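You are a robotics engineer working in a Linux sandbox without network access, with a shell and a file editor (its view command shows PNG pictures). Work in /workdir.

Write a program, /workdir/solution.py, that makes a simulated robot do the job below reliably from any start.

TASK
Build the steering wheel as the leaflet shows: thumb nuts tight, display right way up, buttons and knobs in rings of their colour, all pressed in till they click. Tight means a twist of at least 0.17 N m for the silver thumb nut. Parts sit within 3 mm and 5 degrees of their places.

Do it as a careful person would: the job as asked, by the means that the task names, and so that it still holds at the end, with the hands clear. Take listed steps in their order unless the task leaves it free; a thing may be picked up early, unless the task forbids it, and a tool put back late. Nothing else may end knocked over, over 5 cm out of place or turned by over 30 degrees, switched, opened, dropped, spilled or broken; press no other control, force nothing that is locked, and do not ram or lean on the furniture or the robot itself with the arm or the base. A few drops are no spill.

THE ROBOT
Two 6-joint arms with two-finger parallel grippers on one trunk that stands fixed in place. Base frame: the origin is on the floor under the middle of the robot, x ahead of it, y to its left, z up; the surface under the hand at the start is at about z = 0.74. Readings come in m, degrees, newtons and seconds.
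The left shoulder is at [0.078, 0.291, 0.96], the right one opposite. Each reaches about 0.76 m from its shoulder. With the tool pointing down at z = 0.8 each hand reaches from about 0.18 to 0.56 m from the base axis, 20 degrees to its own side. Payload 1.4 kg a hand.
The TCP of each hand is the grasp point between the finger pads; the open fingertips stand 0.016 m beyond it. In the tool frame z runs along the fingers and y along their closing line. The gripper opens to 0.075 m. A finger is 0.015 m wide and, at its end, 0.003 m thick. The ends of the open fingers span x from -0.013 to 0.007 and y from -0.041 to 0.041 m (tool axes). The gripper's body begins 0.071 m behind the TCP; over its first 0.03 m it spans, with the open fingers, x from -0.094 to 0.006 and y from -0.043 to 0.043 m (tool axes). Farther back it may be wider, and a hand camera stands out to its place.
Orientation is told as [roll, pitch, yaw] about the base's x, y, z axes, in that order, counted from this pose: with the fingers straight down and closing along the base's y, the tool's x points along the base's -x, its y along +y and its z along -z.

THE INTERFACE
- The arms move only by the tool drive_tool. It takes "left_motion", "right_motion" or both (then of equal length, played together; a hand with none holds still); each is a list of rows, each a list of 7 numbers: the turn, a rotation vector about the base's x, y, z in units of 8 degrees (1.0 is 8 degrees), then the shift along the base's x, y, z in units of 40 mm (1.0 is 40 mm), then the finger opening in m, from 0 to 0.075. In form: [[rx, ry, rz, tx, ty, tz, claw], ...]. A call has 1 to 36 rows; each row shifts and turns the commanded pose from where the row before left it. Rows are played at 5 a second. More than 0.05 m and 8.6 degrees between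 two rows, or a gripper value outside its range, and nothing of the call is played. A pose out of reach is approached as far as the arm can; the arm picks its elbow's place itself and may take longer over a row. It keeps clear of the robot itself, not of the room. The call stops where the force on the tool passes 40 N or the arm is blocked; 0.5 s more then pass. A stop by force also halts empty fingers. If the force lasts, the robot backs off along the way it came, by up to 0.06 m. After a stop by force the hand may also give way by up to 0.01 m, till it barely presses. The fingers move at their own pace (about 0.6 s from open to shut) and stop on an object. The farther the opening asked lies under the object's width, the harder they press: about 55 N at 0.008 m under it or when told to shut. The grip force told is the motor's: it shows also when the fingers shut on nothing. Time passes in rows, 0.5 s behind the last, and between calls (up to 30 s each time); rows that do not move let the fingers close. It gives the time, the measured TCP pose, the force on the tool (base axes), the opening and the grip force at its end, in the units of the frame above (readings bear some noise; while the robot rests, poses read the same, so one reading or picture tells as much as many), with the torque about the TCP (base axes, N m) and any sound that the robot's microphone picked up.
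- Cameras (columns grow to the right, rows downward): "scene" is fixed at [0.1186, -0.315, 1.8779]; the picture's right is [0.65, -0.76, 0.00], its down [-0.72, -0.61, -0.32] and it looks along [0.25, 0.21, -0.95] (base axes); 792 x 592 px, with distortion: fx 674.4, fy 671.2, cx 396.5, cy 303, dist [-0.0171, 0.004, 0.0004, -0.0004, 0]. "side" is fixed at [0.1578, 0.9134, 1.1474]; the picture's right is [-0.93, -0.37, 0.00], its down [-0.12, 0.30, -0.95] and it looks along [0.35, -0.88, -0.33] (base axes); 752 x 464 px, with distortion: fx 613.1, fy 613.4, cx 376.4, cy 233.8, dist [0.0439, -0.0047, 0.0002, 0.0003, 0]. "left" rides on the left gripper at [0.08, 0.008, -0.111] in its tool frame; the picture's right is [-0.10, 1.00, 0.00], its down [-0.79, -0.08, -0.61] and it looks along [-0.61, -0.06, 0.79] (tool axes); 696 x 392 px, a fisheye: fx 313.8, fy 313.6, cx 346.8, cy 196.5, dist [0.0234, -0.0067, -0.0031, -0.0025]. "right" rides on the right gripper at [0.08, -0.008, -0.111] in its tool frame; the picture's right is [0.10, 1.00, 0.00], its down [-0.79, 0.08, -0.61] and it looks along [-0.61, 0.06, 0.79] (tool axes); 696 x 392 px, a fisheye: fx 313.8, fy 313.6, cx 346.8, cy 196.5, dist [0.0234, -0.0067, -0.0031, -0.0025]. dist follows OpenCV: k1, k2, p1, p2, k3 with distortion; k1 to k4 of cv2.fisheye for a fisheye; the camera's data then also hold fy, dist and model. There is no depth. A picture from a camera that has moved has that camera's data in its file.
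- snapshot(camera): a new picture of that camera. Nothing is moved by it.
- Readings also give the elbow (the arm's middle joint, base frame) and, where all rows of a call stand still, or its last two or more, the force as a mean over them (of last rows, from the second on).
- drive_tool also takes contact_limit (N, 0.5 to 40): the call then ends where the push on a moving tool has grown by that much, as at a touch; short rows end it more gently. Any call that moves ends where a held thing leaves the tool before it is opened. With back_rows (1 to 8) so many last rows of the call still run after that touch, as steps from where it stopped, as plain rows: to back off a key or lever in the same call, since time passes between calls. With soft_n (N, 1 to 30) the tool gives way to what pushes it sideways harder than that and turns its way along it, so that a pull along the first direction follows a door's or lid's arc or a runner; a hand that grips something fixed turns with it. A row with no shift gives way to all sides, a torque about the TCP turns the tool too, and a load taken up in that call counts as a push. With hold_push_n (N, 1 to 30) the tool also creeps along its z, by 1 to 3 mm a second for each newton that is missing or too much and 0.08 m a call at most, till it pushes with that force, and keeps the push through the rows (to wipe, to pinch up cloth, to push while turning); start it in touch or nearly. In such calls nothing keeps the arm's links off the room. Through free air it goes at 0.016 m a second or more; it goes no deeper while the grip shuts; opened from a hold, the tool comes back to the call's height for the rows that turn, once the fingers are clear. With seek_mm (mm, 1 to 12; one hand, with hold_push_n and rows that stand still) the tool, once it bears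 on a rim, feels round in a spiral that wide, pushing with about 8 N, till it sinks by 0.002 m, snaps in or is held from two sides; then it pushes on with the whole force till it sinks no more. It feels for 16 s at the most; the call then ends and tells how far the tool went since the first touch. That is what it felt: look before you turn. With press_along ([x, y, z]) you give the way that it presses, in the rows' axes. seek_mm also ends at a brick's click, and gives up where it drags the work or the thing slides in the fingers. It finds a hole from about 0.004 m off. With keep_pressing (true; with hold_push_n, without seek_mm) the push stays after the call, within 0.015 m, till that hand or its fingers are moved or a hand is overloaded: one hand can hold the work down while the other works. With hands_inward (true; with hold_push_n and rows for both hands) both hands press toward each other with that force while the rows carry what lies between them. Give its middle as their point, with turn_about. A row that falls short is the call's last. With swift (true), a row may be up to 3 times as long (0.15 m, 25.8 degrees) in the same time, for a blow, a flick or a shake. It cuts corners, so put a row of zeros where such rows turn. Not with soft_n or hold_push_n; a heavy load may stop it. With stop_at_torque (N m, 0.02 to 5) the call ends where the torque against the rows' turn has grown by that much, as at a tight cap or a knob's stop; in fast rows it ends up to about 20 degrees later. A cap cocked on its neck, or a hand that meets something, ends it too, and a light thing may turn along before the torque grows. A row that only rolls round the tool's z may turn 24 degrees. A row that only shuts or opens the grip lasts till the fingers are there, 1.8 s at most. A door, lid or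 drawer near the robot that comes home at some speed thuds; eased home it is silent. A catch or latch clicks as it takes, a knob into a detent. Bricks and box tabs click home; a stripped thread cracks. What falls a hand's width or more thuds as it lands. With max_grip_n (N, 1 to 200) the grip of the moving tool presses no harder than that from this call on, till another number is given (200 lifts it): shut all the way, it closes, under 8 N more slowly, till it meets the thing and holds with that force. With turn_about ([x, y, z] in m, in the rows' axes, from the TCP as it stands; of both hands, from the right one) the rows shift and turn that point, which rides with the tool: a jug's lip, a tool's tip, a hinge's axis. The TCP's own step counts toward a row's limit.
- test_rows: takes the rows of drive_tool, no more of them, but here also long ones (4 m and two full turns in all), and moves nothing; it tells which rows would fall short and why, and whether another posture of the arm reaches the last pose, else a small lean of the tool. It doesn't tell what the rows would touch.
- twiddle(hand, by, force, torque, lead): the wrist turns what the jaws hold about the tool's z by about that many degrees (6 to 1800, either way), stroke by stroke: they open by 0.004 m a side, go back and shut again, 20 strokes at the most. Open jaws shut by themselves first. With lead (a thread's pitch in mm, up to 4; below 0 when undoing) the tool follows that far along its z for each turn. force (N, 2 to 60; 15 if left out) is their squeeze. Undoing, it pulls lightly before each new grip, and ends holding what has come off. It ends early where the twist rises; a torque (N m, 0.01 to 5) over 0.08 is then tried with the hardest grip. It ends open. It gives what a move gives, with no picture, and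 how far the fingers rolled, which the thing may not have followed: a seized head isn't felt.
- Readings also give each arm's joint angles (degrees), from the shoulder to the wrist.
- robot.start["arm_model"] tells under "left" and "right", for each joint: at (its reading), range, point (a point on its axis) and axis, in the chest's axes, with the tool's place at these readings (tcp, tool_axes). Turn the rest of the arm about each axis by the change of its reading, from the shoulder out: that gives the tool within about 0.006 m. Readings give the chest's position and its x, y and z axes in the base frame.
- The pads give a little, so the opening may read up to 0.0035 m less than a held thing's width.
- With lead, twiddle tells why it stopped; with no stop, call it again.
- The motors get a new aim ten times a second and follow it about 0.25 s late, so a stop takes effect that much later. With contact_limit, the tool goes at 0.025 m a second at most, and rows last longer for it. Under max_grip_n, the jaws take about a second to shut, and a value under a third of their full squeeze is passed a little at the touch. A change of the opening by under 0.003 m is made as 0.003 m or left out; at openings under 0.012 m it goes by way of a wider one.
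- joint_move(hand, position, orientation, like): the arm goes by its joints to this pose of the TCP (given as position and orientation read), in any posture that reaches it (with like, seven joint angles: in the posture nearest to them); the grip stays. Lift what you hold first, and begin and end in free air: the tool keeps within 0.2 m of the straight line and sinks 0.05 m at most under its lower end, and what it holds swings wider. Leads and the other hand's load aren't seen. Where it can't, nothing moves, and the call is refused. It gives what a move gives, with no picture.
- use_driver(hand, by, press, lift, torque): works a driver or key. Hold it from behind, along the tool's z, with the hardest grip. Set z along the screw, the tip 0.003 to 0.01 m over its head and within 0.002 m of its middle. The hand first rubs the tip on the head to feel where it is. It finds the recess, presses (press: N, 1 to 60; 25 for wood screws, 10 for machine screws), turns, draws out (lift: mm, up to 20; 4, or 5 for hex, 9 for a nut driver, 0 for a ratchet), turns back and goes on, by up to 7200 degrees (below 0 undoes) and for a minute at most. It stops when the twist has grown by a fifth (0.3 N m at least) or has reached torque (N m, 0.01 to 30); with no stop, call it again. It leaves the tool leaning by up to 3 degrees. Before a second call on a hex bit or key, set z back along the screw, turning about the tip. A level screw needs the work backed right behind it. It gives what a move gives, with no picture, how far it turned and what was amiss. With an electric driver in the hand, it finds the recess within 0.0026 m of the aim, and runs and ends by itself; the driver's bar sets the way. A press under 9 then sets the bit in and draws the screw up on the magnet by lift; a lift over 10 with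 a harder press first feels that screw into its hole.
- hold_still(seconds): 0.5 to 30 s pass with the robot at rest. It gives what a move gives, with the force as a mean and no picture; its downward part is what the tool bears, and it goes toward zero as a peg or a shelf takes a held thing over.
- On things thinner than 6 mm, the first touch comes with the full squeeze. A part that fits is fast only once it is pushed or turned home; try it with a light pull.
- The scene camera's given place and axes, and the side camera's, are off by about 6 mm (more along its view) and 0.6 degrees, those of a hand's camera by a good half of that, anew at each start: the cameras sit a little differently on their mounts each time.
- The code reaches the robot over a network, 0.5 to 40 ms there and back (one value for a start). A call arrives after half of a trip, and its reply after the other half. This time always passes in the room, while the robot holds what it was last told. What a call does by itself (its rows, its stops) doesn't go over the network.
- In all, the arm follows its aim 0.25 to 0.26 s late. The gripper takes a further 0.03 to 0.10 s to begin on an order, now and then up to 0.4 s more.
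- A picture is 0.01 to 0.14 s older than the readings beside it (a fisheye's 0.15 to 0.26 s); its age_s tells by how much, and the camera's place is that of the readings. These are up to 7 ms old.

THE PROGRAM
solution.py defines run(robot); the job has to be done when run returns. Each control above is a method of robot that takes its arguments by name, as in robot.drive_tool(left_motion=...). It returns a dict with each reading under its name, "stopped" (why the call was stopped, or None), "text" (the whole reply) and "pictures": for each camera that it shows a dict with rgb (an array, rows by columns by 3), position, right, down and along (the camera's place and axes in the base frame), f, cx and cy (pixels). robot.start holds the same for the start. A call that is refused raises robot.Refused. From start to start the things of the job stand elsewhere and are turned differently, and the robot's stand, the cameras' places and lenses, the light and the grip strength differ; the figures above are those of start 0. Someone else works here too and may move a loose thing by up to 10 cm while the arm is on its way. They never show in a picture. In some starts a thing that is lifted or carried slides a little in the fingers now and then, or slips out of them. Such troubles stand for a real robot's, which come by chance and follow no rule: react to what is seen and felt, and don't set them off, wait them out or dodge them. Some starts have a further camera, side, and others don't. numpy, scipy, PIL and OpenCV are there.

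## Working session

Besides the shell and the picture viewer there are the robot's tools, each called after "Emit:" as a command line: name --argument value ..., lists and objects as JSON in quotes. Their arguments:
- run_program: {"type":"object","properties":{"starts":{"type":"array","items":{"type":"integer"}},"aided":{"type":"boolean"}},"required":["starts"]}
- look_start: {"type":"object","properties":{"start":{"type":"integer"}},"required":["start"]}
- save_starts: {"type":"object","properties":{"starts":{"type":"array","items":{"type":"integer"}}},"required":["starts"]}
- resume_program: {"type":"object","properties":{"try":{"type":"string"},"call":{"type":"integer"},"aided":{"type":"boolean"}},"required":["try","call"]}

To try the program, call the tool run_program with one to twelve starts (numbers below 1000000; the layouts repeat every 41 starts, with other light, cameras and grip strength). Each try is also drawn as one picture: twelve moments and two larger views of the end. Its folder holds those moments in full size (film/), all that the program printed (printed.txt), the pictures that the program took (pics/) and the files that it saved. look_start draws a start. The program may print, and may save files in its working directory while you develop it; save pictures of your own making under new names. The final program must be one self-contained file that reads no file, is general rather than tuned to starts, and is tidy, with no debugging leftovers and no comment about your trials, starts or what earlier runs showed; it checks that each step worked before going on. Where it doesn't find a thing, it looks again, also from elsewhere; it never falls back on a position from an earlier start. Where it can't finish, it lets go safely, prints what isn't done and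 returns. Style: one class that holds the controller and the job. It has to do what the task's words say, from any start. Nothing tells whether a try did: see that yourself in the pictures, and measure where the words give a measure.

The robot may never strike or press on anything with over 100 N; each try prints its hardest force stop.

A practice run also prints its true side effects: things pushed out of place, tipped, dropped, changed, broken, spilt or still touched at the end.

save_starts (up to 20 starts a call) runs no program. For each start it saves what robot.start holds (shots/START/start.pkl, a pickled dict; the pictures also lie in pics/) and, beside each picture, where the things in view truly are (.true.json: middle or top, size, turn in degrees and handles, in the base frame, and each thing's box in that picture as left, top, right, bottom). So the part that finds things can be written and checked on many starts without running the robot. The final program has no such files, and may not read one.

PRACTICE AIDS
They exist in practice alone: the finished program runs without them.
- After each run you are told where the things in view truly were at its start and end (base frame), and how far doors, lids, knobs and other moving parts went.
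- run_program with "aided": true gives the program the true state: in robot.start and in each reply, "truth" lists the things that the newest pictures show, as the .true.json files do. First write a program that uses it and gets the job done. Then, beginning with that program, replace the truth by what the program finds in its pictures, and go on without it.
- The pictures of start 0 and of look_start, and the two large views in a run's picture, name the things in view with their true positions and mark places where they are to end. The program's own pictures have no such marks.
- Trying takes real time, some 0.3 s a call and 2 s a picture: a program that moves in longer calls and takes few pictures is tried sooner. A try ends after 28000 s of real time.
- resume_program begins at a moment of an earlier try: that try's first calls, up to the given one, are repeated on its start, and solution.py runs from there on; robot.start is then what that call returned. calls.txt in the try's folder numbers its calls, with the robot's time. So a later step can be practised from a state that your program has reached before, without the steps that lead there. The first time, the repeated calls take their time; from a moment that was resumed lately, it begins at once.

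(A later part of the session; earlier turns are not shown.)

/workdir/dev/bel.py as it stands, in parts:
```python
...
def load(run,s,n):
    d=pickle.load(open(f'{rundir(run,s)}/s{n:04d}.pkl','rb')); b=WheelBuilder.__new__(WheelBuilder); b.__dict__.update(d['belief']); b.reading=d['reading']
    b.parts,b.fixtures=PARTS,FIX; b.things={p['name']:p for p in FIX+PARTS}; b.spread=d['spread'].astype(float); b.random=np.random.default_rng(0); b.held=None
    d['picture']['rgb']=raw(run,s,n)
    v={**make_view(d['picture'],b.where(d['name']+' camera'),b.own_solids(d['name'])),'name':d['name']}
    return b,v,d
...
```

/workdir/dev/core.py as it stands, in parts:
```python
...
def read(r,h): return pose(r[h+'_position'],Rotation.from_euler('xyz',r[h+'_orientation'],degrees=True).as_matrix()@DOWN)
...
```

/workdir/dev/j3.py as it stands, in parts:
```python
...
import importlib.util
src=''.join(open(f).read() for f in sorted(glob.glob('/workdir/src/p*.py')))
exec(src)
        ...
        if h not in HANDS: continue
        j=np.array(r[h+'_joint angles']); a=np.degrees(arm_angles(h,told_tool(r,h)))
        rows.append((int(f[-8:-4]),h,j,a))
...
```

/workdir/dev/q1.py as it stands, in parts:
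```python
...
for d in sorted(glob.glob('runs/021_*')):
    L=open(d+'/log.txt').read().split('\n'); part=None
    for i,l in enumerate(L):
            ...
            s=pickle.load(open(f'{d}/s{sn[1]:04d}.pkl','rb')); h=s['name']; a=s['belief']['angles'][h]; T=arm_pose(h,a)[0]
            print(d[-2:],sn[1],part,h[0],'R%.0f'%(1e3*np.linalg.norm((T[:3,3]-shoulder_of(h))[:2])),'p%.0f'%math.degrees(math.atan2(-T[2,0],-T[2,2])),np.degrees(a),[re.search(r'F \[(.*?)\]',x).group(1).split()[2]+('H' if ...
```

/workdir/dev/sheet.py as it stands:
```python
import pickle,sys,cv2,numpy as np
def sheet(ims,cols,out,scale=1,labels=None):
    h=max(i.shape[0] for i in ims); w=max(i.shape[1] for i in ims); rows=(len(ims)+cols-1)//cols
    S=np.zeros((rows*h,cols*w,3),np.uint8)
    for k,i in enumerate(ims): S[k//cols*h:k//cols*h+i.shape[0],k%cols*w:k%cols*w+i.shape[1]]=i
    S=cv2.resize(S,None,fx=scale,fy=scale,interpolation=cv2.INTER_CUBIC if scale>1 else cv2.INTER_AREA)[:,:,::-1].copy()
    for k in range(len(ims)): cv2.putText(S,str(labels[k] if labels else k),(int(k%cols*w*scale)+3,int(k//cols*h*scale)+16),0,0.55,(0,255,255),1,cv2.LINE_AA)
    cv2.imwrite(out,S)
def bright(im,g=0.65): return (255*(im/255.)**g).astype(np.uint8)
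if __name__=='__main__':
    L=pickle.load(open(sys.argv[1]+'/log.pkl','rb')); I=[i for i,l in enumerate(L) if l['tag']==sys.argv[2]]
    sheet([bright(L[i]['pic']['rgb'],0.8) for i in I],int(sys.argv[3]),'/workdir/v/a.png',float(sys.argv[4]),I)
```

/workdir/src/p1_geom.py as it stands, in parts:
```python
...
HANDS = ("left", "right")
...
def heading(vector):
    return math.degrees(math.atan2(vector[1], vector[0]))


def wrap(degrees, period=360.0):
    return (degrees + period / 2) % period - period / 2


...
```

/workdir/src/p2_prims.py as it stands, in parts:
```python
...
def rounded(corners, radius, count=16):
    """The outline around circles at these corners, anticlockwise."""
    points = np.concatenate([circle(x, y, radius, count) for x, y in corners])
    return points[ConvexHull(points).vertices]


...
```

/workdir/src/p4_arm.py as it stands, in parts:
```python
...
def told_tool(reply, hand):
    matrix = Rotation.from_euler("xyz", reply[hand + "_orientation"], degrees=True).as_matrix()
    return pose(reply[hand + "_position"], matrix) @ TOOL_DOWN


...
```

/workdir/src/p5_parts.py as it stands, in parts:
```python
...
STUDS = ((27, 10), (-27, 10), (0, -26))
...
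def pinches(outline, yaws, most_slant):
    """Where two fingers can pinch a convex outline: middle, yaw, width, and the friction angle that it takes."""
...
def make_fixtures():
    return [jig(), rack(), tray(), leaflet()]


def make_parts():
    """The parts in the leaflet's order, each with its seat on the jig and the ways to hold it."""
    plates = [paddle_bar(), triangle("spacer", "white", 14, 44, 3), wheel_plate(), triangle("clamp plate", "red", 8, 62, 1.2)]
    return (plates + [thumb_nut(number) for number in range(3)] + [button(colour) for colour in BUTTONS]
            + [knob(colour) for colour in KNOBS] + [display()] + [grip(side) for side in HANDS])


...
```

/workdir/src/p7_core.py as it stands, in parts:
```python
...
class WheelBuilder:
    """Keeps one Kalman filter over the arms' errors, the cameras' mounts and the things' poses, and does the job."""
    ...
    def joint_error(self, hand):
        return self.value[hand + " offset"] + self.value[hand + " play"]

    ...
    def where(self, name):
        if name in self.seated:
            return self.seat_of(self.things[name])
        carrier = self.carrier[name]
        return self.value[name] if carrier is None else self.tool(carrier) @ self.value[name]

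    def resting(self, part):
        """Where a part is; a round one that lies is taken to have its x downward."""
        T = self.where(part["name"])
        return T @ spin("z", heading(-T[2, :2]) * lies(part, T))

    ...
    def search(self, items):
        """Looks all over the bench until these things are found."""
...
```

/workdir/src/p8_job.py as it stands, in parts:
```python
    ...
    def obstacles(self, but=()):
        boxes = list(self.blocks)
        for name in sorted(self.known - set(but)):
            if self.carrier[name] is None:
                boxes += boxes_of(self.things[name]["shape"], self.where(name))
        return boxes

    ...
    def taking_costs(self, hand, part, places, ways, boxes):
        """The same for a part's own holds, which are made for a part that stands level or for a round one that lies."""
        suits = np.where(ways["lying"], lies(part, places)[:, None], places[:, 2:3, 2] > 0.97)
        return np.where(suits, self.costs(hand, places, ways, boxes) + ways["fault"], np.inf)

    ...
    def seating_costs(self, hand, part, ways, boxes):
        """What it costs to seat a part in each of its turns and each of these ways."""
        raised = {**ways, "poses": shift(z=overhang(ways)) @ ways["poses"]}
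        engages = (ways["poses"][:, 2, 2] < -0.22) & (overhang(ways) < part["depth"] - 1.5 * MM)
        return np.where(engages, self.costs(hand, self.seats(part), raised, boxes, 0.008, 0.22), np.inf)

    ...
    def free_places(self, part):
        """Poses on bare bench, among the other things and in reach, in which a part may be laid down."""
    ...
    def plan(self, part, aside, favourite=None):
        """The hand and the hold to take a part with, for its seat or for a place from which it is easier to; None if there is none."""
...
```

```bash
cd /workdir && dev/L 021 43 752 769 250 | grep -v "see r white"; dev/L 021 50 500 515 250
```

```text
[752] see r wheel plate NO 0.00 n0 [0. 0. 0. 0. 0. 0.] sd [3.4 5. 5.8 0.7 0.7 0.7] | true [598 4 800] y-90 t0 bel-true [2.3 -0.6 -0.2] y-90 t0
[752] look_at_work -> (([3.4, -0.7, -8.2]), 'tilt 6.1')
[752] height_over_seat -> -8.2
[753] d r n6 t1826 {'hold_push_n': 2} F [3.6 2.8 6.6] tz 0.03 w16.0 g55 
[753] release 
[754] d r n1 t1827 F [4.1 3.8 5.4] tz 0.0 w26.6 g0 
[755] d r n6 t1829 F [0.7 2. -2.7] tz 0.07 w26.6 g0 
[756] see r wheel plate ok 0.64/0.65 n560 [2.1 -2.2 2.4 0.1 0.1 -0.1] sd [2.8 4. 4.7 0.6 0.5 0.5] | true [598 4 800] y-90 t0 bel-true [2.3 -0.6 -0.2] y-90 t0
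[756] seen_at_seat -> (([0.1, -0.1, 1.1, -0. , -0.1, 0.]), '| true [623 66 804] y-169 t0 bel-true [2.3 -0.5 -2.] y-90 t0')
[756] press_home 
[757] d r n31 t1836 F [1.1 -1.1 0.9] tz -0.03 w27.0 g0 
[758] d l n26 t1842 F [-1.9 1.2 0.4] tz 0.01 w0.0 g38 
[759] see l wheel plate ok 0.94 n385 [0.4 -1. -0.8 -0.1 -0.1 -0.2] sd [3.5 4. 4.6 0.4 0.6 0.5] | true [598 4 800] y-90 t0 bel-true [2.3 -0.6 -0.2] y-90 t0
[760] d l n8 t1844 {'contact_limit': 15} F [-0.8 0.8 0.6] tz 0.04 w0.0 g39 
[761] see l wheel plate ok 0.94 n462 [-0.6 -1.2 0.7 -0.1 -0. -0.1] sd [1.9 1.8 2.6 0.2 0.4 0.3] | true [598 4 800] y-90 t0 bel-true [2.3 -0.6 -0.2] y-90 t0
[762] d l n6 t1846 {'contact_limit': 15} F [-1.7 0.2 0.6] tz 0.03 w0.0 g39 
[763] d l n8 t1848 {'contact_limit': 4} F [-2. 1. 4.8] tz 0.03 w0.0 g39 row 8: TOUCH 
[764] d l n6 t1850 {'hold_push_n': 18} F [-4.5 2.5 13.8] tz 0.01 w0.0 g39 
[765] d l n6 t1852 {'hold_push_n': 30} F [-5.3 2.6 16.6] tz -0.02 w0.0 g39 
[766] d l n10 t1854 F [-3.8 2.7 9.2] tz 0.01 w0.4 g2 row 10: the force on the tool passed its limit at 45 N (the readings are from after the stop) 
[767] d l n6 t1856 F [3. 0.4 -1.4] tz 0.03 w0.0 g0 
[768] see l wheel plate ok 0.92 n531 [0.6 -0.7 3.4 -0.1 -0.3 0.] sd [2.9 2.9 4.3 0.4 0.6 0.4] | true [598 4 800] y-90 t0 bel-true [2.3 -0.6 -0.2] y-90 t0
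[768] seen_at_seat -> (([-0.2, 0.1, -0.3, -0.7, -0.4, -0.1]), '| true [623 66 804] y-157 t0 bel-true [2.3 -0.6 -2.] y-90 t0')
[768] TROUBLE in advance the white button did not click
[768] recover 
[769] d l n6 t1858 F [0.6 -0.2 -0.3] tz -0.01 w0.0 g0 
[769] ==== blue button t1858
[769] plan -> right cost 0.21 tool [390 43 778 43 36 0] rel pitch 36 w18.0 seat
[500] d l n6 t1088 {'hold_push_n': 2} F [-4.7 3.2 5.8] tz 0.02 w17.2 g60 
[500] release 
[501] d l n1 t1090 F [-0.7 0.9 1.1] tz 0.02 w28.1 g0 
[502] d l n6 t1091 F [-0.4 -0.7 -1.] tz 0.02 w28.1 g0 
[503] see l wheel plate NO 0.37/0.34 n477 [-1.3 -0.9 0.7 -0.1 0.2 -0.2] sd [3.3 2.7 4.5 0.4 0.6 0.5] | true [548 -96 800] y-89 t0 bel-true [-6.3 1.8 -0.1] y-90 t0
[503] seen_at_seat -> (([-0.7, -0.8, 1. , -1.8, -2.3, -0.1]), '| true [608 -30 804] y136 t0 bel-true [-5.8 1.3 -1.6] y-90 t0')
[503] press_home 
[504] d l n9 t1094 F [1.3 0.1 0.3] tz -0.05 w0.0 g46 
[505] see l wheel plate ok 0.93 n366 [-0.3 -0.8 0.5 0.1 0. 0.1] sd [3.9 3.8 4.9 0.5 0.6 0.6] | true [548 -96 800] y-89 t0 bel-true [-6.2 1.6 -0.1] y-90 t0
[506] d l n8 t1097 {'contact_limit': 15} F [0.8 0.4 1.] tz -0.05 w0.0 g46 
[507] see l wheel plate ok 0.92 n477 [0.3 -0.8 0.2 -0.1 -0. -0.1] sd [2. 1.9 2.5 0.3 0.3 0.3] | true [548 -96 800] y-89 t0 bel-true [-6.1 1.4 -0.1] y-90 t0
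[508] d l n5 t1098 {'contact_limit': 15} F [2.8 -1.6 0.1] tz -0.01 w0.0 g46 
[509] d l n8 t1100 {'contact_limit': 4} F [-0.5 0.7 1.6] tz -0.01 w0.0 g46 row 8: TOUCH 
[510] d l n6 t1102 {'hold_push_n': 18} F [0.3 -0.1 4.5] tz -0.02 w0.0 g46 
[511] d l n6 t1104 {'hold_push_n': 30} F [0.9 -0.2 9.9] tz -0.11 w0.0 g46 
[512] d l n10 t1106 F [0. -0.5 13.5] tz 0.08 w0.0 g0 row 10: the force on the tool passed its limit at 43 N (the readings are from after the stop) 
[513] d l n6 t1108 F [0.1 0.4 -0.9] tz 0.01 w0.0 g0 
[514] see l wheel plate ok 0.80/0.73 n389 [-0.6 -0.4 2.3 -0. 0. -0.2] sd [3.1 2.9 4.8 0.5 0.6 0.4] | true [548 -96 800] y-89 t0 bel-true [-6.1 1.3 -0.1] y-90 t0
[514] seen_at_seat -> (([-0.1, -0.1, 0.6, -0.8, -0.3, -0.]), '| true [608 -30 804] y137 t0 bel-true [-5.5 0.8 -1.6] y-90 t0')
[514] TROUBLE in advance the yellow button did not click
[514] recover 
[515] d l n6 t1111 F [0.9 -0.6 -0.3] tz 0.05 w0.0 g0 
[515] ==== orange button t1111
[515] plan -> right cost 1.54 tool [415 -288 759 48 0 0] rel pitch 90 w18.0 relay
```

```bash
cd /workdir && ls runs/*021_start43 | grep -v -E "^[osc][0-9]" ; sed -n '762,768p' runs/*021_start43/calls.txt | cut -c1-400; dev/M 021 43 761 768 cols=2 w=690
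```

```text
calls.txt
film
film.png
log.txt
pics
printed.txt
solution.py
762 1845.9 s drive_tool
763 1848.0 s drive_tool
764 1849.8 s drive_tool
765 1851.5 s drive_tool
766 1853.8 s drive_tool
767 1855.5 s drive_tool
768 1855.6 s snapshot
```

View /workdir/v/a.png

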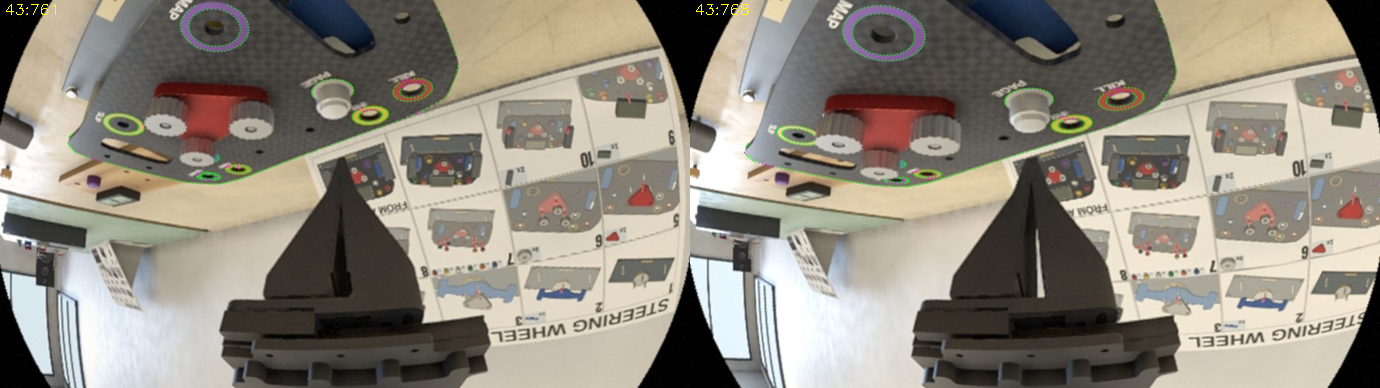

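```bash
cd /workdir && cat > dev/q2.py <<'EOF'
import sys, glob, pickle, re, numpy as np
exec(''.join(open(f).read() for f in sorted(glob.glob('/workdir/src/p*.py'))))
np.set_printoptions(precision=0,suppress=True,linewidth=200)
def showtool(T): return np.r_[T[:3, 3] * 1e3, wrap(heading(T[:3, 1]) - 90), math.degrees(math.atan2(-T[2, 0], -T[2, 2])), math.degrees(math.asin(T[2, 1]))]
for s in sys.argv[2:]:
    d=glob.glob(f'/workdir/runs/*{sys.argv[1]}_start{s}')[0]; L=open(d+'/log.txt').read().split('\n'); name=None
    for i,l in enumerate(L):
        if '====' in l: name=' '.join(l.split()[2:4])
        if 'press_home' in l and 'TROUBLE' not in l:
            out=[]; last=None
            for m in L[i+1:i+16]:
                if 'seen_at' in m or 'TROUBLE' in m: break
                if ' see ' in m and not out: last=int(m[1:m.index(']')]); h={'l':'left','r':'right'}[m.split()[2]]
                if 'hold_push' in m or "limit': 4" in m or 'passed' in m or 'HEARD' in m or ' n10 ' in m and out:
                    out.append(re.search(r'F \[(.*?)\]',m).group(1).replace('  ',' ').strip()+('*' if 'HEARD' in m else '')+('!' if 'passed' in m else '')+('T' if 'TOUCH' in m else ''))
            if last is None: continue
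            p=pickle.load(open(f'{d}/s{last:04d}.pkl','rb')); r=p['reading']
            print(s,last,name[:6],h[0],showtool(told_tool(r,h))[3:5],'j3 %.0f'%r[h+'_joint angles'][3],' | '.join(out))
EOF
python dev/q2.py 021 41 43 50 67 | cut -c1-150 | awk 'NR%1==0' | head -70
```

```text
41 427 white  r [32. 24.] j3 42 -1.3 -1.5 -0.9T | -1.1 -0.6 10.4 | -6.1 -3.9 26.*
41 505 yellow l [-31.  29.] j3 52 -2.5 1.3 -0.5T | -3.4 1.9 14.6 | -8.9 5. 26.2*
41 567 orange r [17. 20.] j3 44 0. 0.1 4.T | -1. -0.1 14.2 | -4.3 -1.6 25.7*
41 606 red bu l [-31.  21.] j3 48 -0.1 -0.4 2.9 | -3.2 1.8 14. | -7.2 4.4 26.4*
41 847 left g r [47. 25.] j3 44 -1. -1.3 4.3T | -2.3 -1.7 13.7 | -6. -5.4 26.2*
43 761 white  l [-31.  36.] j3 44 -2.  1.  4.8T | -4.5 2.5 13.8 | -5.3 2.6 16.6 | -3.8 2.7 9.2!
43 802 blue b r [30. 34.] j3 43 -2.8 -1.2 2.T | -6.8 -3. 13.6*
43 840 yellow l [-16.  38.] j3 38 0.1 0.2 -0.7T | -0.8 0.3 6.1 | 0.8 0.1 8.6 | -5.4 4. 29.9
43 945 red bu l [-16.  41.] j3 56 -3.4 0.9 -0.3T | 0.2 -0.1 4. | -0.6 1.2 11.7 | -0.1 1.5 11.3!
43 989 white  l [-31.  36.] j3 46 -2.2 1.3 2.2T | -1.1 0.7 6.9 | -6.4 3. 17.9 | -9.  5.1 18.5!
43 1001 yellow l [-16.  42.] j3 41 -1.7 0.7 -0.3T | -0.4 0.5 5.2 | 0.8 0. 8.7 | -8.  2.7 34.6
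43 1013 red bu l [-16.  38.] j3 56 0.9 -0.6 3.5T | -0.5 0.4 4.8 | -1.5 1. 11.8 | -2.5 1.1 14.1!
43 1073 green  r [16. 41.] j3 54 -3.6 -0.8 0.7T | -0. -0.1 4.1 | -0.7 -0.7 11.3 | -0.1 -0.8 12.7!
43 1086 white  l [-31.  36.] j3 45 -1.8 1.2 3.5T | -1.1 0.2 6.7 | -6.7 2.9 18.7 | -7.5 4.1 10.1!
43 1098 yellow l [-16.  42.] j3 40 -2.4 0.5 2.8 | 0.2 0.1 5. | -0.1 0.5 11.5 | -0.3 0.6 13.3!
43 1110 red bu l [-16.  41.] j3 56 -1.7 1.3 2.6T | -0.6 0.4 4.1 | -1.7 1.3 11.7 | -2.7 1.8 14.6!
43 1123 green  r [15. 41.] j3 55 -2.1 -1.5 3.4T | -0.3 -0.4 5.4 | -0.6 -0.7 10.2 | -5.1 -1.7 12.8!
43 1136 white  l [-31.  35.] j3 46 2.6 -1.6 1.7T | -4.4 2. 14. | -5.2 2.6 16.5 | -6.6 2.2 13.7!
43 1148 yellow l [-16.  41.] j3 39 -3.3 1.1 0.5T | -4.7 1.4 10.3 | -17.  5.6 26.5*
43 1158 red bu l [-16.  42.] j3 55 -2.3 0.  2.5T | -0.2 -0.2 4.8 | -0.4 0.7 11. | -3.4 2.1 13.4!
43 1171 green  r [15. 41.] j3 55 -0.9 0.3 3.9T | -0.3 -0.4 4.2 | -0.9 -1.2 11.7 | -2.7 -1.4 12.9!
43 1224 purple l [-32.  23.] j3 50 -2.9 0.6 0.T | -3.  1.4 14.1 | -7.  3.6 26.5*
43 1309 displa r [31. 48.] j3 44 0.8 0.6 1.2 | -0.1 -0.2 6.6 | -3.7 -2.4 24.9 | -4.4 -2.5 12.6!
43 1321 displa r [30. 46.] j3 47 -1.6 -0.6 1.5 | -0.5 -0.3 5.9 | -5.2 -2.8 24.2 | -3.5 -1.1 11.9!
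43 1333 displa r [30. 47.] j3 46 0.1 0.2 0.5 | -0.2 0.  5.7 | -5.9 -3. 23.4 | -9.4 -4.3 13.3!
43 1345 displa r [30. 47.] j3 46 -1.4 -0.3 0.8 | 0.1 -0.5 6.3 | -4. -2.7 25. | -2.4 -1.3 13.6!
43 1405 left g l [-17.  23.] j3 50 1.5 -0.9 3.9T | -3.3 0.7 14.6 | -7.4 2.3 26.3*
50 507 yellow l [-30.  43.] j3 49 -0.5 0.7 1.6T | 0.3 -0.1 4.5 | 0.9 -0.2 9.9 | 0. -0.5 13.5!
50 546 orange r [13. 25.] j3 41 -3.7 -0.4 -0.2T | -2.6 -1. 13.3 | -6.9 -2.1 26.1*
50 585 red bu l [-29.  37.] j3 48 -0.9 1.  0.3T | -1.9 1.1 9.2 | -5.9 3.5 16.7 | -5.9 2.3 11.4!
50 624 green  r [13. 27.] j3 55 -2.9 0.2 -0.4T | -3.3 -0.5 14.4 | -7.6 -1.5 26.4*
50 740 yellow r [28. 37.] j3 49 0.5 0.1 0.6 | -0.2 -0.2 4.9 | -9.6 -5. 24.1 | -7. -2.7 11.3!
50 752 red bu r [28. 37.] j3 44 -1. -0.8 1.6T | -4.5 -2.7 13.3 | -11.3 -6.6 26.1*
67 1121 green  r [32. 44.] j3 48 2.2 -0.4 3.7T | -0.3 0.1 4.4 | -0.5 -0.7 10.2 | -1.4 -1.2 19.6
```

```bash
cd /workdir && grep -E "====|plan|TROUBLE|drag|spot . clamp" runs/*021_start65/log.txt | sed 's/  */ /g; s/\[ /[/g; s/ \]/]/g' | cut -c1-170 | tail -42 | head -30; echo; grep -E "====|plan|TROUBLE|drag|spot . clamp" runs/*021_start54/log.txt | sed 's/  */ /g; s/\[ /[/g; s/ \]/]/g' | cut -c1-170 | tail -42
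```

```text
[165] ==== clamp plate t309
[165] plan -> None
[167] spot r clamp plate 0.98 p0.98 e0.99 r0 [401 -377 740 149 0] | true [406 -372 744] y148 t0 bel-true [-1.2 1.5 0.] y149 t0
[169] plan -> None
[169] drag 
[169] plan_drag -> right tool [398 -388 765 -15 0 0] move [-12.9 -48.3 0.] from [401 -377 740 149 0] to [388 -425 740 149 0]
[177] ==== clamp plate t335
[177] plan -> None
[179] spot r clamp plate 0.99 p0.99 e1.01 r0 [391 -415 740 148 0] | true [396 -409 744] y148 t0 bel-true [-1.1 0.9 0.] y148 t0
[181] plan -> None
[181] drag 
[181] plan_drag -> right tool [388 -426 765 -30 0 0] move [-7.8 -29. 0.] from [391 -415 740 148 0] to [383 -443 740 148 0]
[189] ==== clamp plate t358
[189] plan -> None
[191] spot r clamp plate 0.99 p0.99 e1.01 r0 [386 -433 740 147 0] | true [391 -428 744] y146 t0 bel-true [-0.2 2. 0.] y147 t0
[193] plan -> None
[193] drag 
[193] plan_drag -> right tool [381 -443 765 -30 0 0] move [-25. -43.3 0.] from [386 -432 740 147 0] to [361 -476 740 147 0]
[201] ==== clamp plate t382
[201] plan -> None
[203] spot r clamp plate 0.98 p0.98 e1.01 r0 [365 -466 740 146 0] | true [370 -461 744] y146 t0 bel-true [-0.3 1.4 0.] y146 t0
[205] plan -> None
[205] drag 
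[205] plan_drag -> right tool [360 -476 765 -30 0 0] move [-35. -60.6 0.] from [365 -466 740 146 0] to [330 -527 740 146 0]
[213] ==== clamp plate t408
[213] plan -> None
[215] spot r clamp plate 0.98 p0.98 e0.99 r0 [337 -519 740 145 0] | true [340 -512 744] y144 t0 bel-true [1.3 -0.4 0.] y145 t0
[217] plan -> None
[217] drag 
[217] plan_drag -> right tool [328 -525 765 -45 0 0] move [-49.5 -49.5 0.] from [336 -517 740 145 0] to [287 -567 740 145 0]

[269] drag 
[269] plan_drag -> right tool [738 -560 760 75 20 -60] move [-67.6 18.1 0.] from [763 -567 740 85 0] to [696 -549 740 85 0]
[277] ==== clamp plate t535
[277] plan -> None
[279] spot r clamp plate 0.54 p0.56 e0.94 r0 [765 -569 740 85 0] | true [742 -576 744] y84 t0 bel-true [31.2 6.3 0.] y85 t0
[281] plan -> None
[281] drag 
[281] plan_drag -> right tool [740 -560 760 75 20 -60] move [-67.6 18.1 0.] from [764 -567 740 85 0] to [697 -549 740 85 0]
[289] ==== clamp plate t562
[289] plan -> None
[291] spot r clamp plate 0.70 p0.71 e0.99 r0 [713 -549 740 92 0] | true [695 -555 744] y90 t0 bel-true [26. 6. -0.] y92 t0
[293] plan -> None
[293] drag 
[293] plan_drag -> right tool [696 -534 763 60 10 -40] move [-60.6 35. 0.] from [713 -547 740 91 0] to [652 -512 740 91 0]
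[301] ==== clamp plate t588
[301] plan -> right cost 1.39 tool [652 -519 759 -24 36 0] rel pitch 36 w62.6 relay
[303] spot r clamp plate 0.98 p0.98 e1.01 r0 [664 -521 740 92 0] | true [651 -529 744] y91 t0 bel-true [20.8 8. -0.] y92 t0
[305] plan -> right cost 1.67 tool [665 -524 759 -47 44 0] rel pitch 44 w62.8 relay
[313] TROUBLE in pick the fingers did not shut on the clamp plate
[314] ==== clamp plate t609
[314] plan -> right cost 2.08 tool [654 -490 759 -59 44 0] rel pitch 44 w25.1 relay
[316] spot r clamp plate 0.67 p0.70 e0.93 r0 [718 -618 740 91 0] | true [685 -623 744] y89 t0 bel-true [40.9 4.7 0.] y91 t0
[318] plan -> None
[318] drag 
[318] plan_drag -> right tool [693 -601 761 60 0 -50] move [-49.5 49.5 0.] from [711 -616 740 90 0] to [661 -566 740 90 0]
[326] ==== clamp plate t634
[326] plan -> right cost 1.76 tool [659 -572 759 -37 44 0] rel pitch 44 w61.6 relay
[328] spot r clamp plate 0.92 p0.92 e0.98 r0 [704 -615 740 90 0] | true [685 -623 744] y89 t0 bel-true [26.8 7.9 0.] y90 t0
[330] plan -> None
[330] drag 
[330] plan_drag -> right tool [684 -609 764 -90 30 40] move [-67.6 18.1 0.] from [704 -614 740 90 0] to [637 -596 740 90 0]
[338] ==== clamp plate t659
[338] plan -> right cost 1.68 tool [635 -603 759 -25 40 0] rel pitch 40 w62.6 relay
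[340] spot r clamp plate 0.93 p0.93 e1.00 r0 [663 -602 740 100 0] | true [644 -608 744] y98 t0 bel-true [26.6 7.6 0.] y100 t0
[342] plan -> right cost 2.92 tool [645 -570 759 -57 44 0] rel pitch 44 w26.0 relay
[344] TROUBLE in approach the clamp plate does not show under the fingers
[345] ==== clamp plate t672
[345] plan -> right cost 3.32 tool [645 -570 759 -57 44 0] rel pitch 44 w26.0 relay
[349] spot r clamp plate 0.79 p0.84 e0.88 r0 [667 -605 740 99 0] | true [644 -608 744] y98 t0 bel-true [30.7 3.9 0.1] y99 t0
[351] plan -> right cost 3.04 tool [647 -573 759 -57 44 0] rel pitch 44 w26.0 relay
[353] TROUBLE in approach the clamp plate does not show under the fingers
[355] TROUBLE in travel the arm was stopped on its way
```

```bash
cd /workdir && cat dev/core.py | head -20; cat > dev/ck.py <<'EOF'
import sys, glob, pickle, re, numpy as np
exec(''.join(open(f).read() for f in sorted(glob.glob('/workdir/src/p*.py'))))
np.set_printoptions(precision=2,suppress=True,linewidth=200)
def showtool(T): return np.r_[T[:3, 3] * 1e3, wrap(heading(T[:3, 1]) - 90), math.degrees(math.atan2(-T[2, 0], -T[2, 2])), math.degrees(math.asin(T[2, 1]))].round()
def show(T): return np.r_[T[:3, 3] * 1e3, heading(T[:3, 0]), math.degrees(math.acos(min(T[2, 2], 1)))].round()
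def ck(run,s,n):
    d=pickle.load(open(glob.glob(f'/workdir/runs/*{run}_start{s}')[0]+f'/c{n:04d}.pkl','rb')); d.pop('calls')
    b = WheelBuilder.__new__(WheelBuilder); b.__dict__.update(d)
    b.fixtures, b.parts = make_fixtures(), make_parts(); b.things = {i['name']: i for i in b.fixtures + b.parts}
    return b
EOF
cat > /tmp/t.py <<'EOF'
exec(open('/workdir/dev/ck.py').read())
b=ck('021',65,165); p=b.things['clamp plate']
for n in sorted(b.known): print(n, show(b.where(n)))
print(b.blocks and [x['middle'] for x in b.blocks])
now=b.obstacles([p['name']])
for h in HANDS:
    t=b.taking_costs(h,p,b.resting(p)[None],p['holds'],now)[0]; s=b.seating_costs(h,p,p['holds'],now).min(0)
    print(h,np.isfinite(t).sum(),np.isfinite(s).sum(),len(t), np.degrees(b.joint_error(h)))
    s=b.seating_costs(h,p,p['holds'],[]).min(0); print(np.isfinite(s).sum())
print(len(b.free_places(p)), b.bare.sum())
EOF
python /tmp/t.py
```

```text
import pickle,sys
import glob
exec(compile(''.join(open(f).read() for f in sorted(glob.glob('/workdir/src/p*.py'))),'src','exec'))
from sheet import sheet,bright
DOWN=np.diag([-1.,1.,-1.])
def read(r,h): return pose(r[h+'_position'],Rotation.from_euler('xyz',r[h+'_orientation'],degrees=True).as_matrix()@DOWN)
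def gripper(w,g=0.0):
    S=[]
    for s in (1,-1):
        h=w*500
        P=[(7,0,16),(-4,0,16),(7,2.5,16),(-4,2.5,16),(7,0,-62),(7,30,-62),(-75,0,-62),(-75,28,-62)]
        S.append(solid([(x,s*(y+h),z) for x,y,z in P]))
    S.append(prism(rectangle(-94,12,-70,70),-90,-56))
    return S
def hview(l,camera=None):
    p=l['pic']; C=told_camera(p); U,_,V=np.linalg.svd(C[:3,:3]); C[:3,:3]=U@V
    if l['cam'] not in HANDS: return make_view(p,C)
    T=read(l['read'],l['cam'])
    if camera is not None: T=camera@inverse(C)@T; C=camera
    return make_view(p,C,screens_of(gripper(l['read'][l['cam']+'_grip_width']),T))
blue button [228. -89. 749. -53.  73.]
clamp plate [ 403. -371.  740.  148.    0.]
display [ 525. -463.  752.  -89.    0.]
gold knob [ 459. -493.  752.  -89.    0.]
green button [220.   4. 749. 166.  73.]
jig [482. -92. 740. -89.   0.]
leaflet [626. -49. 743. -92.  60.]
left grip [ 312. -304.  748.   98.    0.]
orange button [ 232. -300.  749.    0.   90.]
paddle bar [483. -91. 781. -89.   2.]
purple knob [ 458. -434.  752.  -89.    0.]
rack [283. -93. 740.  90.   0.]
red button [ 228. -152.  749. -172.   90.]
right grip [349. 219. 748. -79.   0.]
spacer [483. -91. 785. -89.   2.]
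thumb nut 1 [343. -31. 740. -55.   0.]
thumb nut 2 [337. -89. 740.  -0.   0.]
thumb nut 3 [ 385. -235.  740.  -10.    0.]
tray [ 494. -403.  740.  -89.    0.]
wheel plate [483. -92. 799. -89.   2.]
white button [ 338. -196.  749.   11.   90.]
yellow button [347.  35. 749.  23.  90.]
[array([0.27, 0.25, 0.76]), array([0.47, 0.17, 0.76])]
left 0 0 1276 [ 0.88 -0.02  0.6   2.04  0.07 -1.59]
129
right 201 0 1276 [ 0.71 -0.73  1.04 -0.69 -1.05 -0.36]
606
151 31278
```

```bash
cd /workdir && grep -E "wheel plate (ok|NO)|seen_at|height_over" runs/*021_start65/log.txt | sed 's/  */ /g; s/\[ /[/g; s/ \]/]/g' | cut -c1-200 | tail -22; dev/L 021 65 130 140 200 | grep " d "
```

```text
[71] height_over_seat -> 0.3
[75] seen_at_seat -> (array([0.9, 0.1, 0. , -0.1, 0.3, -0.2]), '| true [486 -95 782] y-90 t0 bel-true [-6.2 0.7 -0.2] y-90 t0')
[97] height_over_seat -> -0.2
[101] seen_at_seat -> (array([1.1, -0. , -0.7, 0.2, -0.3, 0.1]), '| true [478 -96 791] y-90 t0 bel-true [-5.3 2.3 -0.1] y-89 t0')
[106] see l wheel plate ok 0.91 n333 [2.3 1.8 -2.2 0.5 -0.1 -0.3] sd [4.7 4.5 3.5 0.4 0.7 0.7] | true [493 163 764] y-87 t0 bel-true [-9.2 3.6 -0.2] y-87 t0
[108] see l wheel plate ok 0.90 n408 [-0.1 1.3 -2.1 0.5 0.1 0.6] sd [4. 3.4 3.1 0.4 0.7 0.6] | true [493 163 764] y-87 t0 bel-true [-9. 3.3 -0.2] y-86 t0
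[110] see l wheel plate ok 0.90 n399 [0.1 -0.2 -0.6 0.2 0. -0.] sd [1.9 1.3 1.6 0.2 0.3 0.3] | true [493 163 764] y-87 t0 bel-true [-9. 3.1 -0.2] y-86 t0
[115] see l wheel plate ok 0.90 n393 [-2.2 -1.7 0.6 -0.2 0.1 -0.4] sd [1.5 1. 1.5 1.5 3. 1.5] | true [491 167 787] y-87 t2 bel-true [-10.6 2.4 2.4] y-86 t2
[117] see l wheel plate ok 0.92 n393 [-0.1 -0.1 -0. 0. 0. 0.] sd [0.3 0.3 0.3 0.2 0.4 0.2] | true [498 -94 861] y-90 t1 bel-true [-5.5 2.5 1.7] y-90 t1
[119] see l wheel plate ok 0.88 n393 [0. -0.1 -0. 0. -0. 0.] sd [0.3 0.2 0.3 0.2 0.4 0.2] | true [494 -91 834] y-90 t2 bel-true [-4.6 1.5 2.1] y-90 t2
[121] see l wheel plate ok 0.87 n393 [0. -0.1 -0. 0. -0. 0.] sd [0.3 0.2 0.3 0.2 0.4 0.2] | true [496 -94 829] y-90 t1 bel-true [-4. 2.2 0.1] y-90 t1
[124] see l wheel plate ok 0.87 n383 [0. -0. -0. -0. 0.1 0.] sd [0.3 0.2 0.3 0.2 0.4 0.2] | true [498 -96 803] y-90 t1 bel-true [-5.8 1.9 -1.6] y-90 t0
[124] height_over_seat -> 1.6
[128] seen_at_seat -> (array([1.5, 0.7, 0.7, 0.9, 1.7, 0.3]), '| true [498 -95 800] y-90 t0 bel-true [-6. 1.2 -0.1] y-90 t0')
[130] d r n16 t238 F [-0.9 0.4 1.] tz -0.02 w74.9 g0 
[132] d r n16 t242 F [-0.2 -0.4 0.3] tz 0.05 w74.9 g0 
[134] d r n9 t248 F [-1. -0.1 -0.1] tz 0.0 w0.0 g43 
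[136] d r n7 t250 {'contact_limit': 15} F [-0.1 0.7 0.4] tz 0.01 w0.0 g44 
[138] d r n5 t252 {'contact_limit': 15} F [-0.4 -1. 0.1] tz -0.01 w0.0 g43 
[139] d r n11 t254 {'contact_limit': 5} F [1.4 -0.3 4.] tz -0.01 w0.0 g44 row 7: TOUCH 
[140] d r n16 t257 {'hold_push_n': 6} F [-3.2 0.4 6.7] tz 0.02 w0.0 g44 
```

```bash
cd /workdir && dev/L 021 54 305 313 210; dev/L 021 68 124 132 210; dev/L 021 81 214 223 210;  dev/L 021 80 18 27 210
```

```text
[305] see r tray NO 0.01/0.06 n182 [6.3 20.4 9.5 0.7 -1.4 0.8] sd [3.9 3.9 3.8 0.4 0.7 0.7] 
[305] see r clamp plate ok 1.00 n167 [3.2 1.7 1.2 -0.2 -0.2 0.2] sd [4. 5.1 4.9 0.4 0.7 0.8] | true [651 -529 744] y91 t0 bel-true [22.3 9.2 -0.] y92 t0
[305] plan -> right cost 1.67 tool [665 -524 759 -47 44 0] rel pitch 44 w62.8 relay
[306] d r n6 t599 F [-2.8 1.5 0.9] tz 0.02 w74.9 g0 
[307] see r clamp plate ok 0.95 n250 [3.1 -3.9 0.6 -0.4 -0.1 -0.] sd [2.8 3.4 3.8 0.4 0.6 0.5] | true [651 -529 744] y91 t0 bel-true [24.7 7.7 -0.] y92 t0
[308] d r n7 t601 {'contact_limit': 15} F [-1. 1.2 1.2] tz 0.0 w74.9 g0 
[309] see r clamp plate ok 0.95 n280 [0.4 -0.1 -1.9 0. 0.3 0.] sd [1.8 2.1 2.5 0.3 0.4 0.3] | true [651 -529 744] y91 t0 bel-true [25.8 7.5 -0.] y92 t0
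[310] d r n6 t603 {'contact_limit': 15} F [-3. 2. 0.] tz 0.0 w74.9 g0 
[311] d r n6 t604 {'contact_limit': 8} F [-2.2 0.5 0.8] tz -0.04 w74.9 g0 
[312] d r n1 t606 F [-2. 0.8 0.8] tz 0.01 w0.0 g44 
[313] d r n1 t607 F [-2.1 0.8 0.6] tz 0.02 w74.9 g0 
[313] TROUBLE in pick the fingers did not shut on the clamp plate
[313] recover 
[124] see r clamp plate ok 1.00 n169 [-1.2 1.7 -0.7 -0.2 0.1 0.1] sd [4.7 3. 2.4 0.5 0.8 0.7] | true [301 -326 744] y27 t0 bel-true [10.5 -0.7 -0.] y28 t0
[124] plan -> right cost 1.07 tool [302 -332 759 -87 -28 0] rel pitch 28 w62.6 seat
[125] d r n11 t222 F [-0.7 0.6 0.8] tz 0.06 w75.0 g0 
[126] see r clamp plate ok 0.99 n186 [0. 0.9 0.5 0.2 -0. -0.3] sd [3.6 2.9 2. 0.5 0.7 0.6] | true [301 -326 744] y27 t0 bel-true [11.1 -0.7 -0.] y28 t0
[127] d r n7 t224 {'contact_limit': 15} F [-0.3 0.5 0.7] tz -0.01 w75.0 g0 
[128] see r clamp plate ok 0.98 n207 [0.2 -0.1 -0.4 -0.1 -0. 0.1] sd [1.7 1.4 1.1 0.5 0.6 0.3] | true [301 -326 744] y27 t0 bel-true [10.9 -0.5 -0.] y28 t0
[129] d r n6 t226 {'contact_limit': 15} F [-0.2 -0.1 0.7] tz 0.0 w75.0 g0 
[130] d r n6 t228 {'contact_limit': 8} F [-0.5 1.4 0.7] tz 0.02 w75.0 g0 
[131] d r n1 t229 F [-0.1 0.2 0.8] tz 0.0 w0.0 g37 
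[132] d r n1 t230 F [-0.1 0.1 0.9] tz 0.02 w74.7 g0 
[132] TROUBLE in pick the fingers did not shut on the clamp plate
[132] recover 
[214] d r n16 t405 F [0.3 0.1 -0.1] tz -0.02 w75.0 g0 
[215] see r clamp plate ok 0.98 n171 [-0.8 -0.1 3.6 -0.5 -0.2 -0.5] sd [4.3 3.9 2.7 0.5 0.6 0.7] | true [386 -475 744] y84 t0 bel-true [-25.3 -18.9 0.1] y82 t0
[215] plan -> right cost 0.52 tool [365 -477 760 -122 28 0] rel pitch 28 w62.1 seat
[216] d r n10 t408 F [-1.2 0.1 -0.5] tz 0.02 w75.0 g0 
[217] see r clamp plate ok 0.98 n211 [-0.3 0.2 0.7 -0.3 0.5 -0.2] sd [3.8 3. 2.4 0.5 0.6 0.6] | true [386 -475 744] y84 t0 bel-true [-24.2 -18.4 0.1] y81 t0
[218] d r n8 t410 {'contact_limit': 15} F [-1.7 0.1 1.7] tz 0.03 w75.0 g0 
[219] see r clamp plate ok 0.97 n231 [0.7 0.9 -0.6 0. 0.1 0.1] sd [1.9 1.3 1.3 0.3 0.4 0.3] | true [386 -475 744] y84 t0 bel-true [-23.9 -18.1 0.1] y81 t0
[220] d r n5 t412 {'contact_limit': 15} F [-0.1 0.8 1.1] tz 0.01 w75.0 g0 
[221] d r n6 t414 {'contact_limit': 8} F [0. -0.2 0.7] tz 0.03 w75.0 g0 
[222] d r n1 t415 F [0.3 0.4 3.9] tz 0.02 w0.0 g38 
[223] d r n1 t416 F [-0. 0.4 1.7] tz -0.01 w75.0 g0 
[223] TROUBLE in pick the fingers did not shut on the clamp plate
[223] recover 
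[18] d r n16 t40 F [0. 0.9 -1.4] tz -0.01 w75.0 g0 
[19] see r jig ok 0.87 n207 [2.6 2.1 1. 0.3 -0.7 -0.1] sd [3.5 4.1 4.4 0.5 0.6 0.5] 
[19] see r spacer ok 0.97 n128 [0.5 0.5 0.4 0. -0.2 -0.2] sd [0.8 1. 0.7 0.3 0.2 0.4] | true [708 -90 747] y174 t0 bel-true [5.8 -1.4 -0.] y174 t0
[19] plan -> right cost 2.76 tool [706 -93 760 6 48 0] rel pitch 48 w55.3 relay
[20] d r n11 t44 F [-2.2 -0.9 0.] tz -0.02 w68.0 g0 
[21] see r spacer ok 0.85/0.85 n239 [-2.2 -1.1 1.4 0. 0.5 0.7] sd [2.6 3.9 4.3 0.4 0.5 0.5] | true [708 -90 747] y174 t0 bel-true [5.1 -1.8 0.1] y175 t0
[22] d r n8 t47 {'contact_limit': 15} F [-0.2 0. 0.4] tz -0.02 w68.0 g0 
[23] see r spacer ok 0.70/0.71 n259 [-2.7 -2.4 -2.1 -0.1 0.5 0.5] sd [1.7 2.5 2.8 0.3 0.4 0.3] | true [708 -90 747] y174 t0 bel-true [4.2 -2.2 0.2] y175 t0
[24] d r n7 t49 {'contact_limit': 15} F [1.2 -0.1 0.6] tz -0.02 w68.0 g0 
[25] d r n6 t51 {'contact_limit': 8} F [-2.6 -0.9 1.7] tz 0.05 w67.8 g0 
[26] d r n1 t52 F [-1.2 -0. 0.4] tz -0.01 w0.0 g38 
[27] d r n1 t53 F [-1. -0.3 0.7] tz -0.02 w68.2 g0 
[27] TROUBLE in pick the fingers did not shut on the spacer
[27] recover 
```

```bash
cd /workdir && cat > /tmp/t.py <<'EOF'
exec(open('/workdir/dev/ck.py').read())
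outline = rounded(STUDS, 9.25, 24)
yaws = [side + offset for side in (0, 53.1, 126.9) for offset in (-24, -12, 0, 12, 24)]
best={}
for place in pinches(outline, yaws, 36):
    key = place[1], round(place[0][0] / 24)
    cost = place[3] + 0.1 * abs(place[0][0] - 24 * key[1])
    if key not in best or cost < best[key][0]: best[key] = cost, place
for k,(c,p) in best.items(): print(k, p[0], 'w%.1f slant %.0f'%(p[2],p[3]))
for d in sorted(glob.glob('/workdir/runs/*02[01]_start*')):
    L=open(d+'/log.txt').read().split('\n'); name=None; out=[]
    for i,l in enumerate(L):
        if '====' in l: name=l.split()[2]
        if name in('spacer','clamp') and 'plan ->' in l and 'None' not in l: plan=re.search(r'rel pitch (\d+) w([\d.]+)',l).groups()
        if name in('spacer','clamp') and "limit': 8" in l: out.append(f"{name[:2]} p{plan[0]} w{plan[1]}->"+re.search(r' w([\d.]+)',L[i+1]).group(1)+'/'+re.search(r' w([\d.]+)',L[i+2]).group(1))
    print(d[-11:],'; '.join(out))
EOF
python /tmp/t.py
```

```text
(-24, -1) [-23.03   7.46] w30.0 slant 29
(-24, 0) [ 1.99 -5.19] w57.6 slant 24
(-24, 1) [13.81 -8.14] w62.1 slant 8
(-12, 0) [-1.53 -6.8 ] w55.3 slant 12
(-12, 1) [12.54 -7.91] w57.5 slant 29
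(0, 0) [ 4.01 -7.99] w54.5 slant 4
(12, -1) [-12.56  -7.84] w57.4 slant 29
(12, 0) [ 1.52 -6.77] w55.3 slant 12
(24, -1) [-13.82  -8.14] w62.2 slant 9
(24, 0) [-2.02 -5.14] w57.7 slant 24
(24, 1) [26.57  9.32] w26.0 slant 29
(29.1, -1) [-16.57  -9.59] w62.8 slant 10
(29.1, 0) [-11.24  -6.82] w62.9 slant 11
(29.1, 1) [27.14 10.58] w25.1 slant 28
(41.1, -1) [-16.26 -10.4 ] w63.3 slant 1
(41.1, 0) [-8.88 -3.65] w62.8 slant 12
(53.1, -1) [-12.17  -6.23] w61.6 slant 17
(53.1, 0) [-9.77 -3.03] w61.6 slant 0
(65.1, 0) [-9.12 -4.12] w62.6 slant 12
(77.1, 0) [-5.86 -3.56] w64.1 slant 24
(102.9, 0) [ 5.84 -3.58] w63.9 slant 24
(114.9, 0) [ 9.14 -4.11] w62.6 slant 12
(126.9, 1) [12.17 -6.23] w61.6 slant 3
(126.9, 0) [ 9.77 -3.04] w61.6 slant 1
(138.9, 1) [ 16.25 -10.41] w63.3 slant 1
(138.9, 0) [11.73 -6.46] w63.3 slant 1
(150.9, 1) [16.54 -9.6 ] w62.9 slant 11
(150.9, 0) [11.24 -6.79] w63.0 slant 11
(150.9, -1) [-25.35   9.72] w27.1 slant 29
020_start11 
020_start13 
020_start16 
/020_start2 
020_start24 
020_start26 
020_start27 
020_start35 
/020_start4 
020_start40 
/020_start8 
/020_start9 
021_start41 sp p12 w61.6->61.4/61.4; cl p12 w55.3->54.9/54.9
021_start42 
021_start43 sp p8 w61.6->61.2/61.2; sp p32 w61.6->61.2/61.2; cl p40 w62.8->62.3/62.3
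021_start44 sp p12 w61.6->61.5/61.5; cl p0 w61.6->61.0/61.0
021_start49 
021_start50 sp p16 w61.6->61.4/61.4; cl p12 w63.3->62.4/62.4
021_start54 sp p12 w54.5->54.1/54.1; cl p44 w62.8->0.0/74.9
021_start65 sp p20 w54.5->54.1/54.1
021_start67 sp p36 w63.3->62.4/62.4; cl p36 w61.6->60.8/60.8
021_start68 sp p16 w61.6->61.4/61.4; cl p28 w62.6->0.0/74.7; cl p20 w63.3->62.3/62.3
021_start80 sp p48 w55.3->0.0/68.2
021_start81 sp p28 w61.6->61.4/61.4; sp p24 w61.6->61.2/61.2; cl p28 w62.1->0.0/75.0; cl p8 w61.6->61.0/61.0; cl p24 w61.6->61.0/61.0
```

```bash
cd /workdir && dev/L 021 68 133 137 210 | grep clamp;  dev/L 021 81 224 228 210 | grep clamp; dev/L 021 80 28 40 210 | cut -c1-150; dev/M 021 68 128 cols=2 w=690; cp v/a.png v/b1.png; dev/M 021 81 219 cols=2 w=690; cp v/a.png v/b2.png; dev/M 021 80 23 cols=2 w=690;cp v/a.png v/b3.png; dev/M 021 54 309 cols=2 w=690; python -c "
import cv2,numpy as np
I=[cv2.imread('v/%s.png'%n)[:388,:690] for n in ('b1','b2','b3','a')]
cv2.imwrite('v/a.png',np.vstack([np.hstack(I[:2]),np.hstack(I[2:])]))"
```

```text
[133] ==== clamp plate t232
[135] spot r clamp plate 0.99 p0.99 e1.01 r0 [301 -256 740 -50 0] | true [286 -258 744] y-51 t0 bel-true [9. -3.3 -0.] y-50 t0
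[137] see r clamp plate ok 0.99 n118 [4.2 4. 0.3 0.1 -0. -0.1] sd [2.9 2.6 0.9 0.3 0.3 0.7] | true [286 -258 744] y-51 t0 bel-true [12.2 0.4 0.1] y-50 t0
[224] ==== clamp plate t418
[226] spot r clamp plate 0.97 p0.98 e0.97 r0 [354 -523 740 51 0] | true [385 -505 744] y53 t0 bel-true [-24.4 -22.6 0.1] y51 t0
[228] see r clamp plate ok 0.97 n171 [-3.6 0.7 2.9 -0.1 0. -0.7] sd [4.3 4. 2.8 0.5 0.6 0.7] | true [385 -505 744] y53 t0 bel-true [-27.1 -21.3 0.1] y51 t0
[28] d r n6 t55 F [3.5 1.9 -1.3] tz -0.04 w68.2 g0 
[28] ==== spacer aside t55
[28] plan -> right cost 2.93 tool [704 -94 760 7 48 0] rel pitch 48 w55.3 relay
[29] d r n12 t58 F [-2.2 -0.4 -0.7] tz -0.02 w75.0 g0 
[30] see r jig ok WIDE 0.21/0.64 n314 [15. 3.1 11.1 0.6 -2.7 -0.] sd [3.8 3.8 4.4 0.4 0.7 0.5] 
[31] d r n17 t64 F [1.7 -0.2 -0.1] tz 0.04 w75.0 g0 
[32] see r jig ok 0.88 n144 [0.5 -0.4 -2.1 -0.1 -0.1 -0.2] sd [3.5 4.1 4.4 0.5 0.6 0.5] 
[33] d r n11 t67 F [-2.9 -0.5 -0.8] tz -0.01 w75.0 g0 
[34] see r jig NO 0.06/0.08 n163 [-4.3 6. 5.8 0.1 -0.1 0.8] sd [3.4 3.6 3.9 0.4 0.6 0.5] 
[35] d r n10 t70 F [-2.2 -0.3 0.4] tz -0.06 w75.0 g0 
[36] see r jig ok 0.79/0.79 n277 [5.6 1.5 5. 0.2 -1.1 0.2] sd [3.9 3.9 4.5 0.4 0.7 0.5] 
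[36] TROUBLE in inspect the spacer is not where it was
[36] recover 
[37] d r n6 t72 F [1.1 0.5 -0.7] tz -0.02 w75.0 g0 
[37] ==== wheel plate aside t72
[37] plan -> None
[38] d r n25 t78 F [1.2 -2. 0.7] tz 0.03 w75.0 g0 
[39] d l n25 t84 F [-3.1 1.8 -1.] tz 0.03 w75.0 g0 
[40] see l left fingers ok 0.64/0.64 n324 [-1.8 -1.7 2. 0.1 0.1 -0.1] sd [3.3 2.9 4. 0.3 0.3 0.3] 
[40] see l jig ok 0.85 n241 [5.5 -15.9 17. -2.1 -3.4 1.2] sd [22.8 25.1 26.8 2.6 3.1 2.9] 
```

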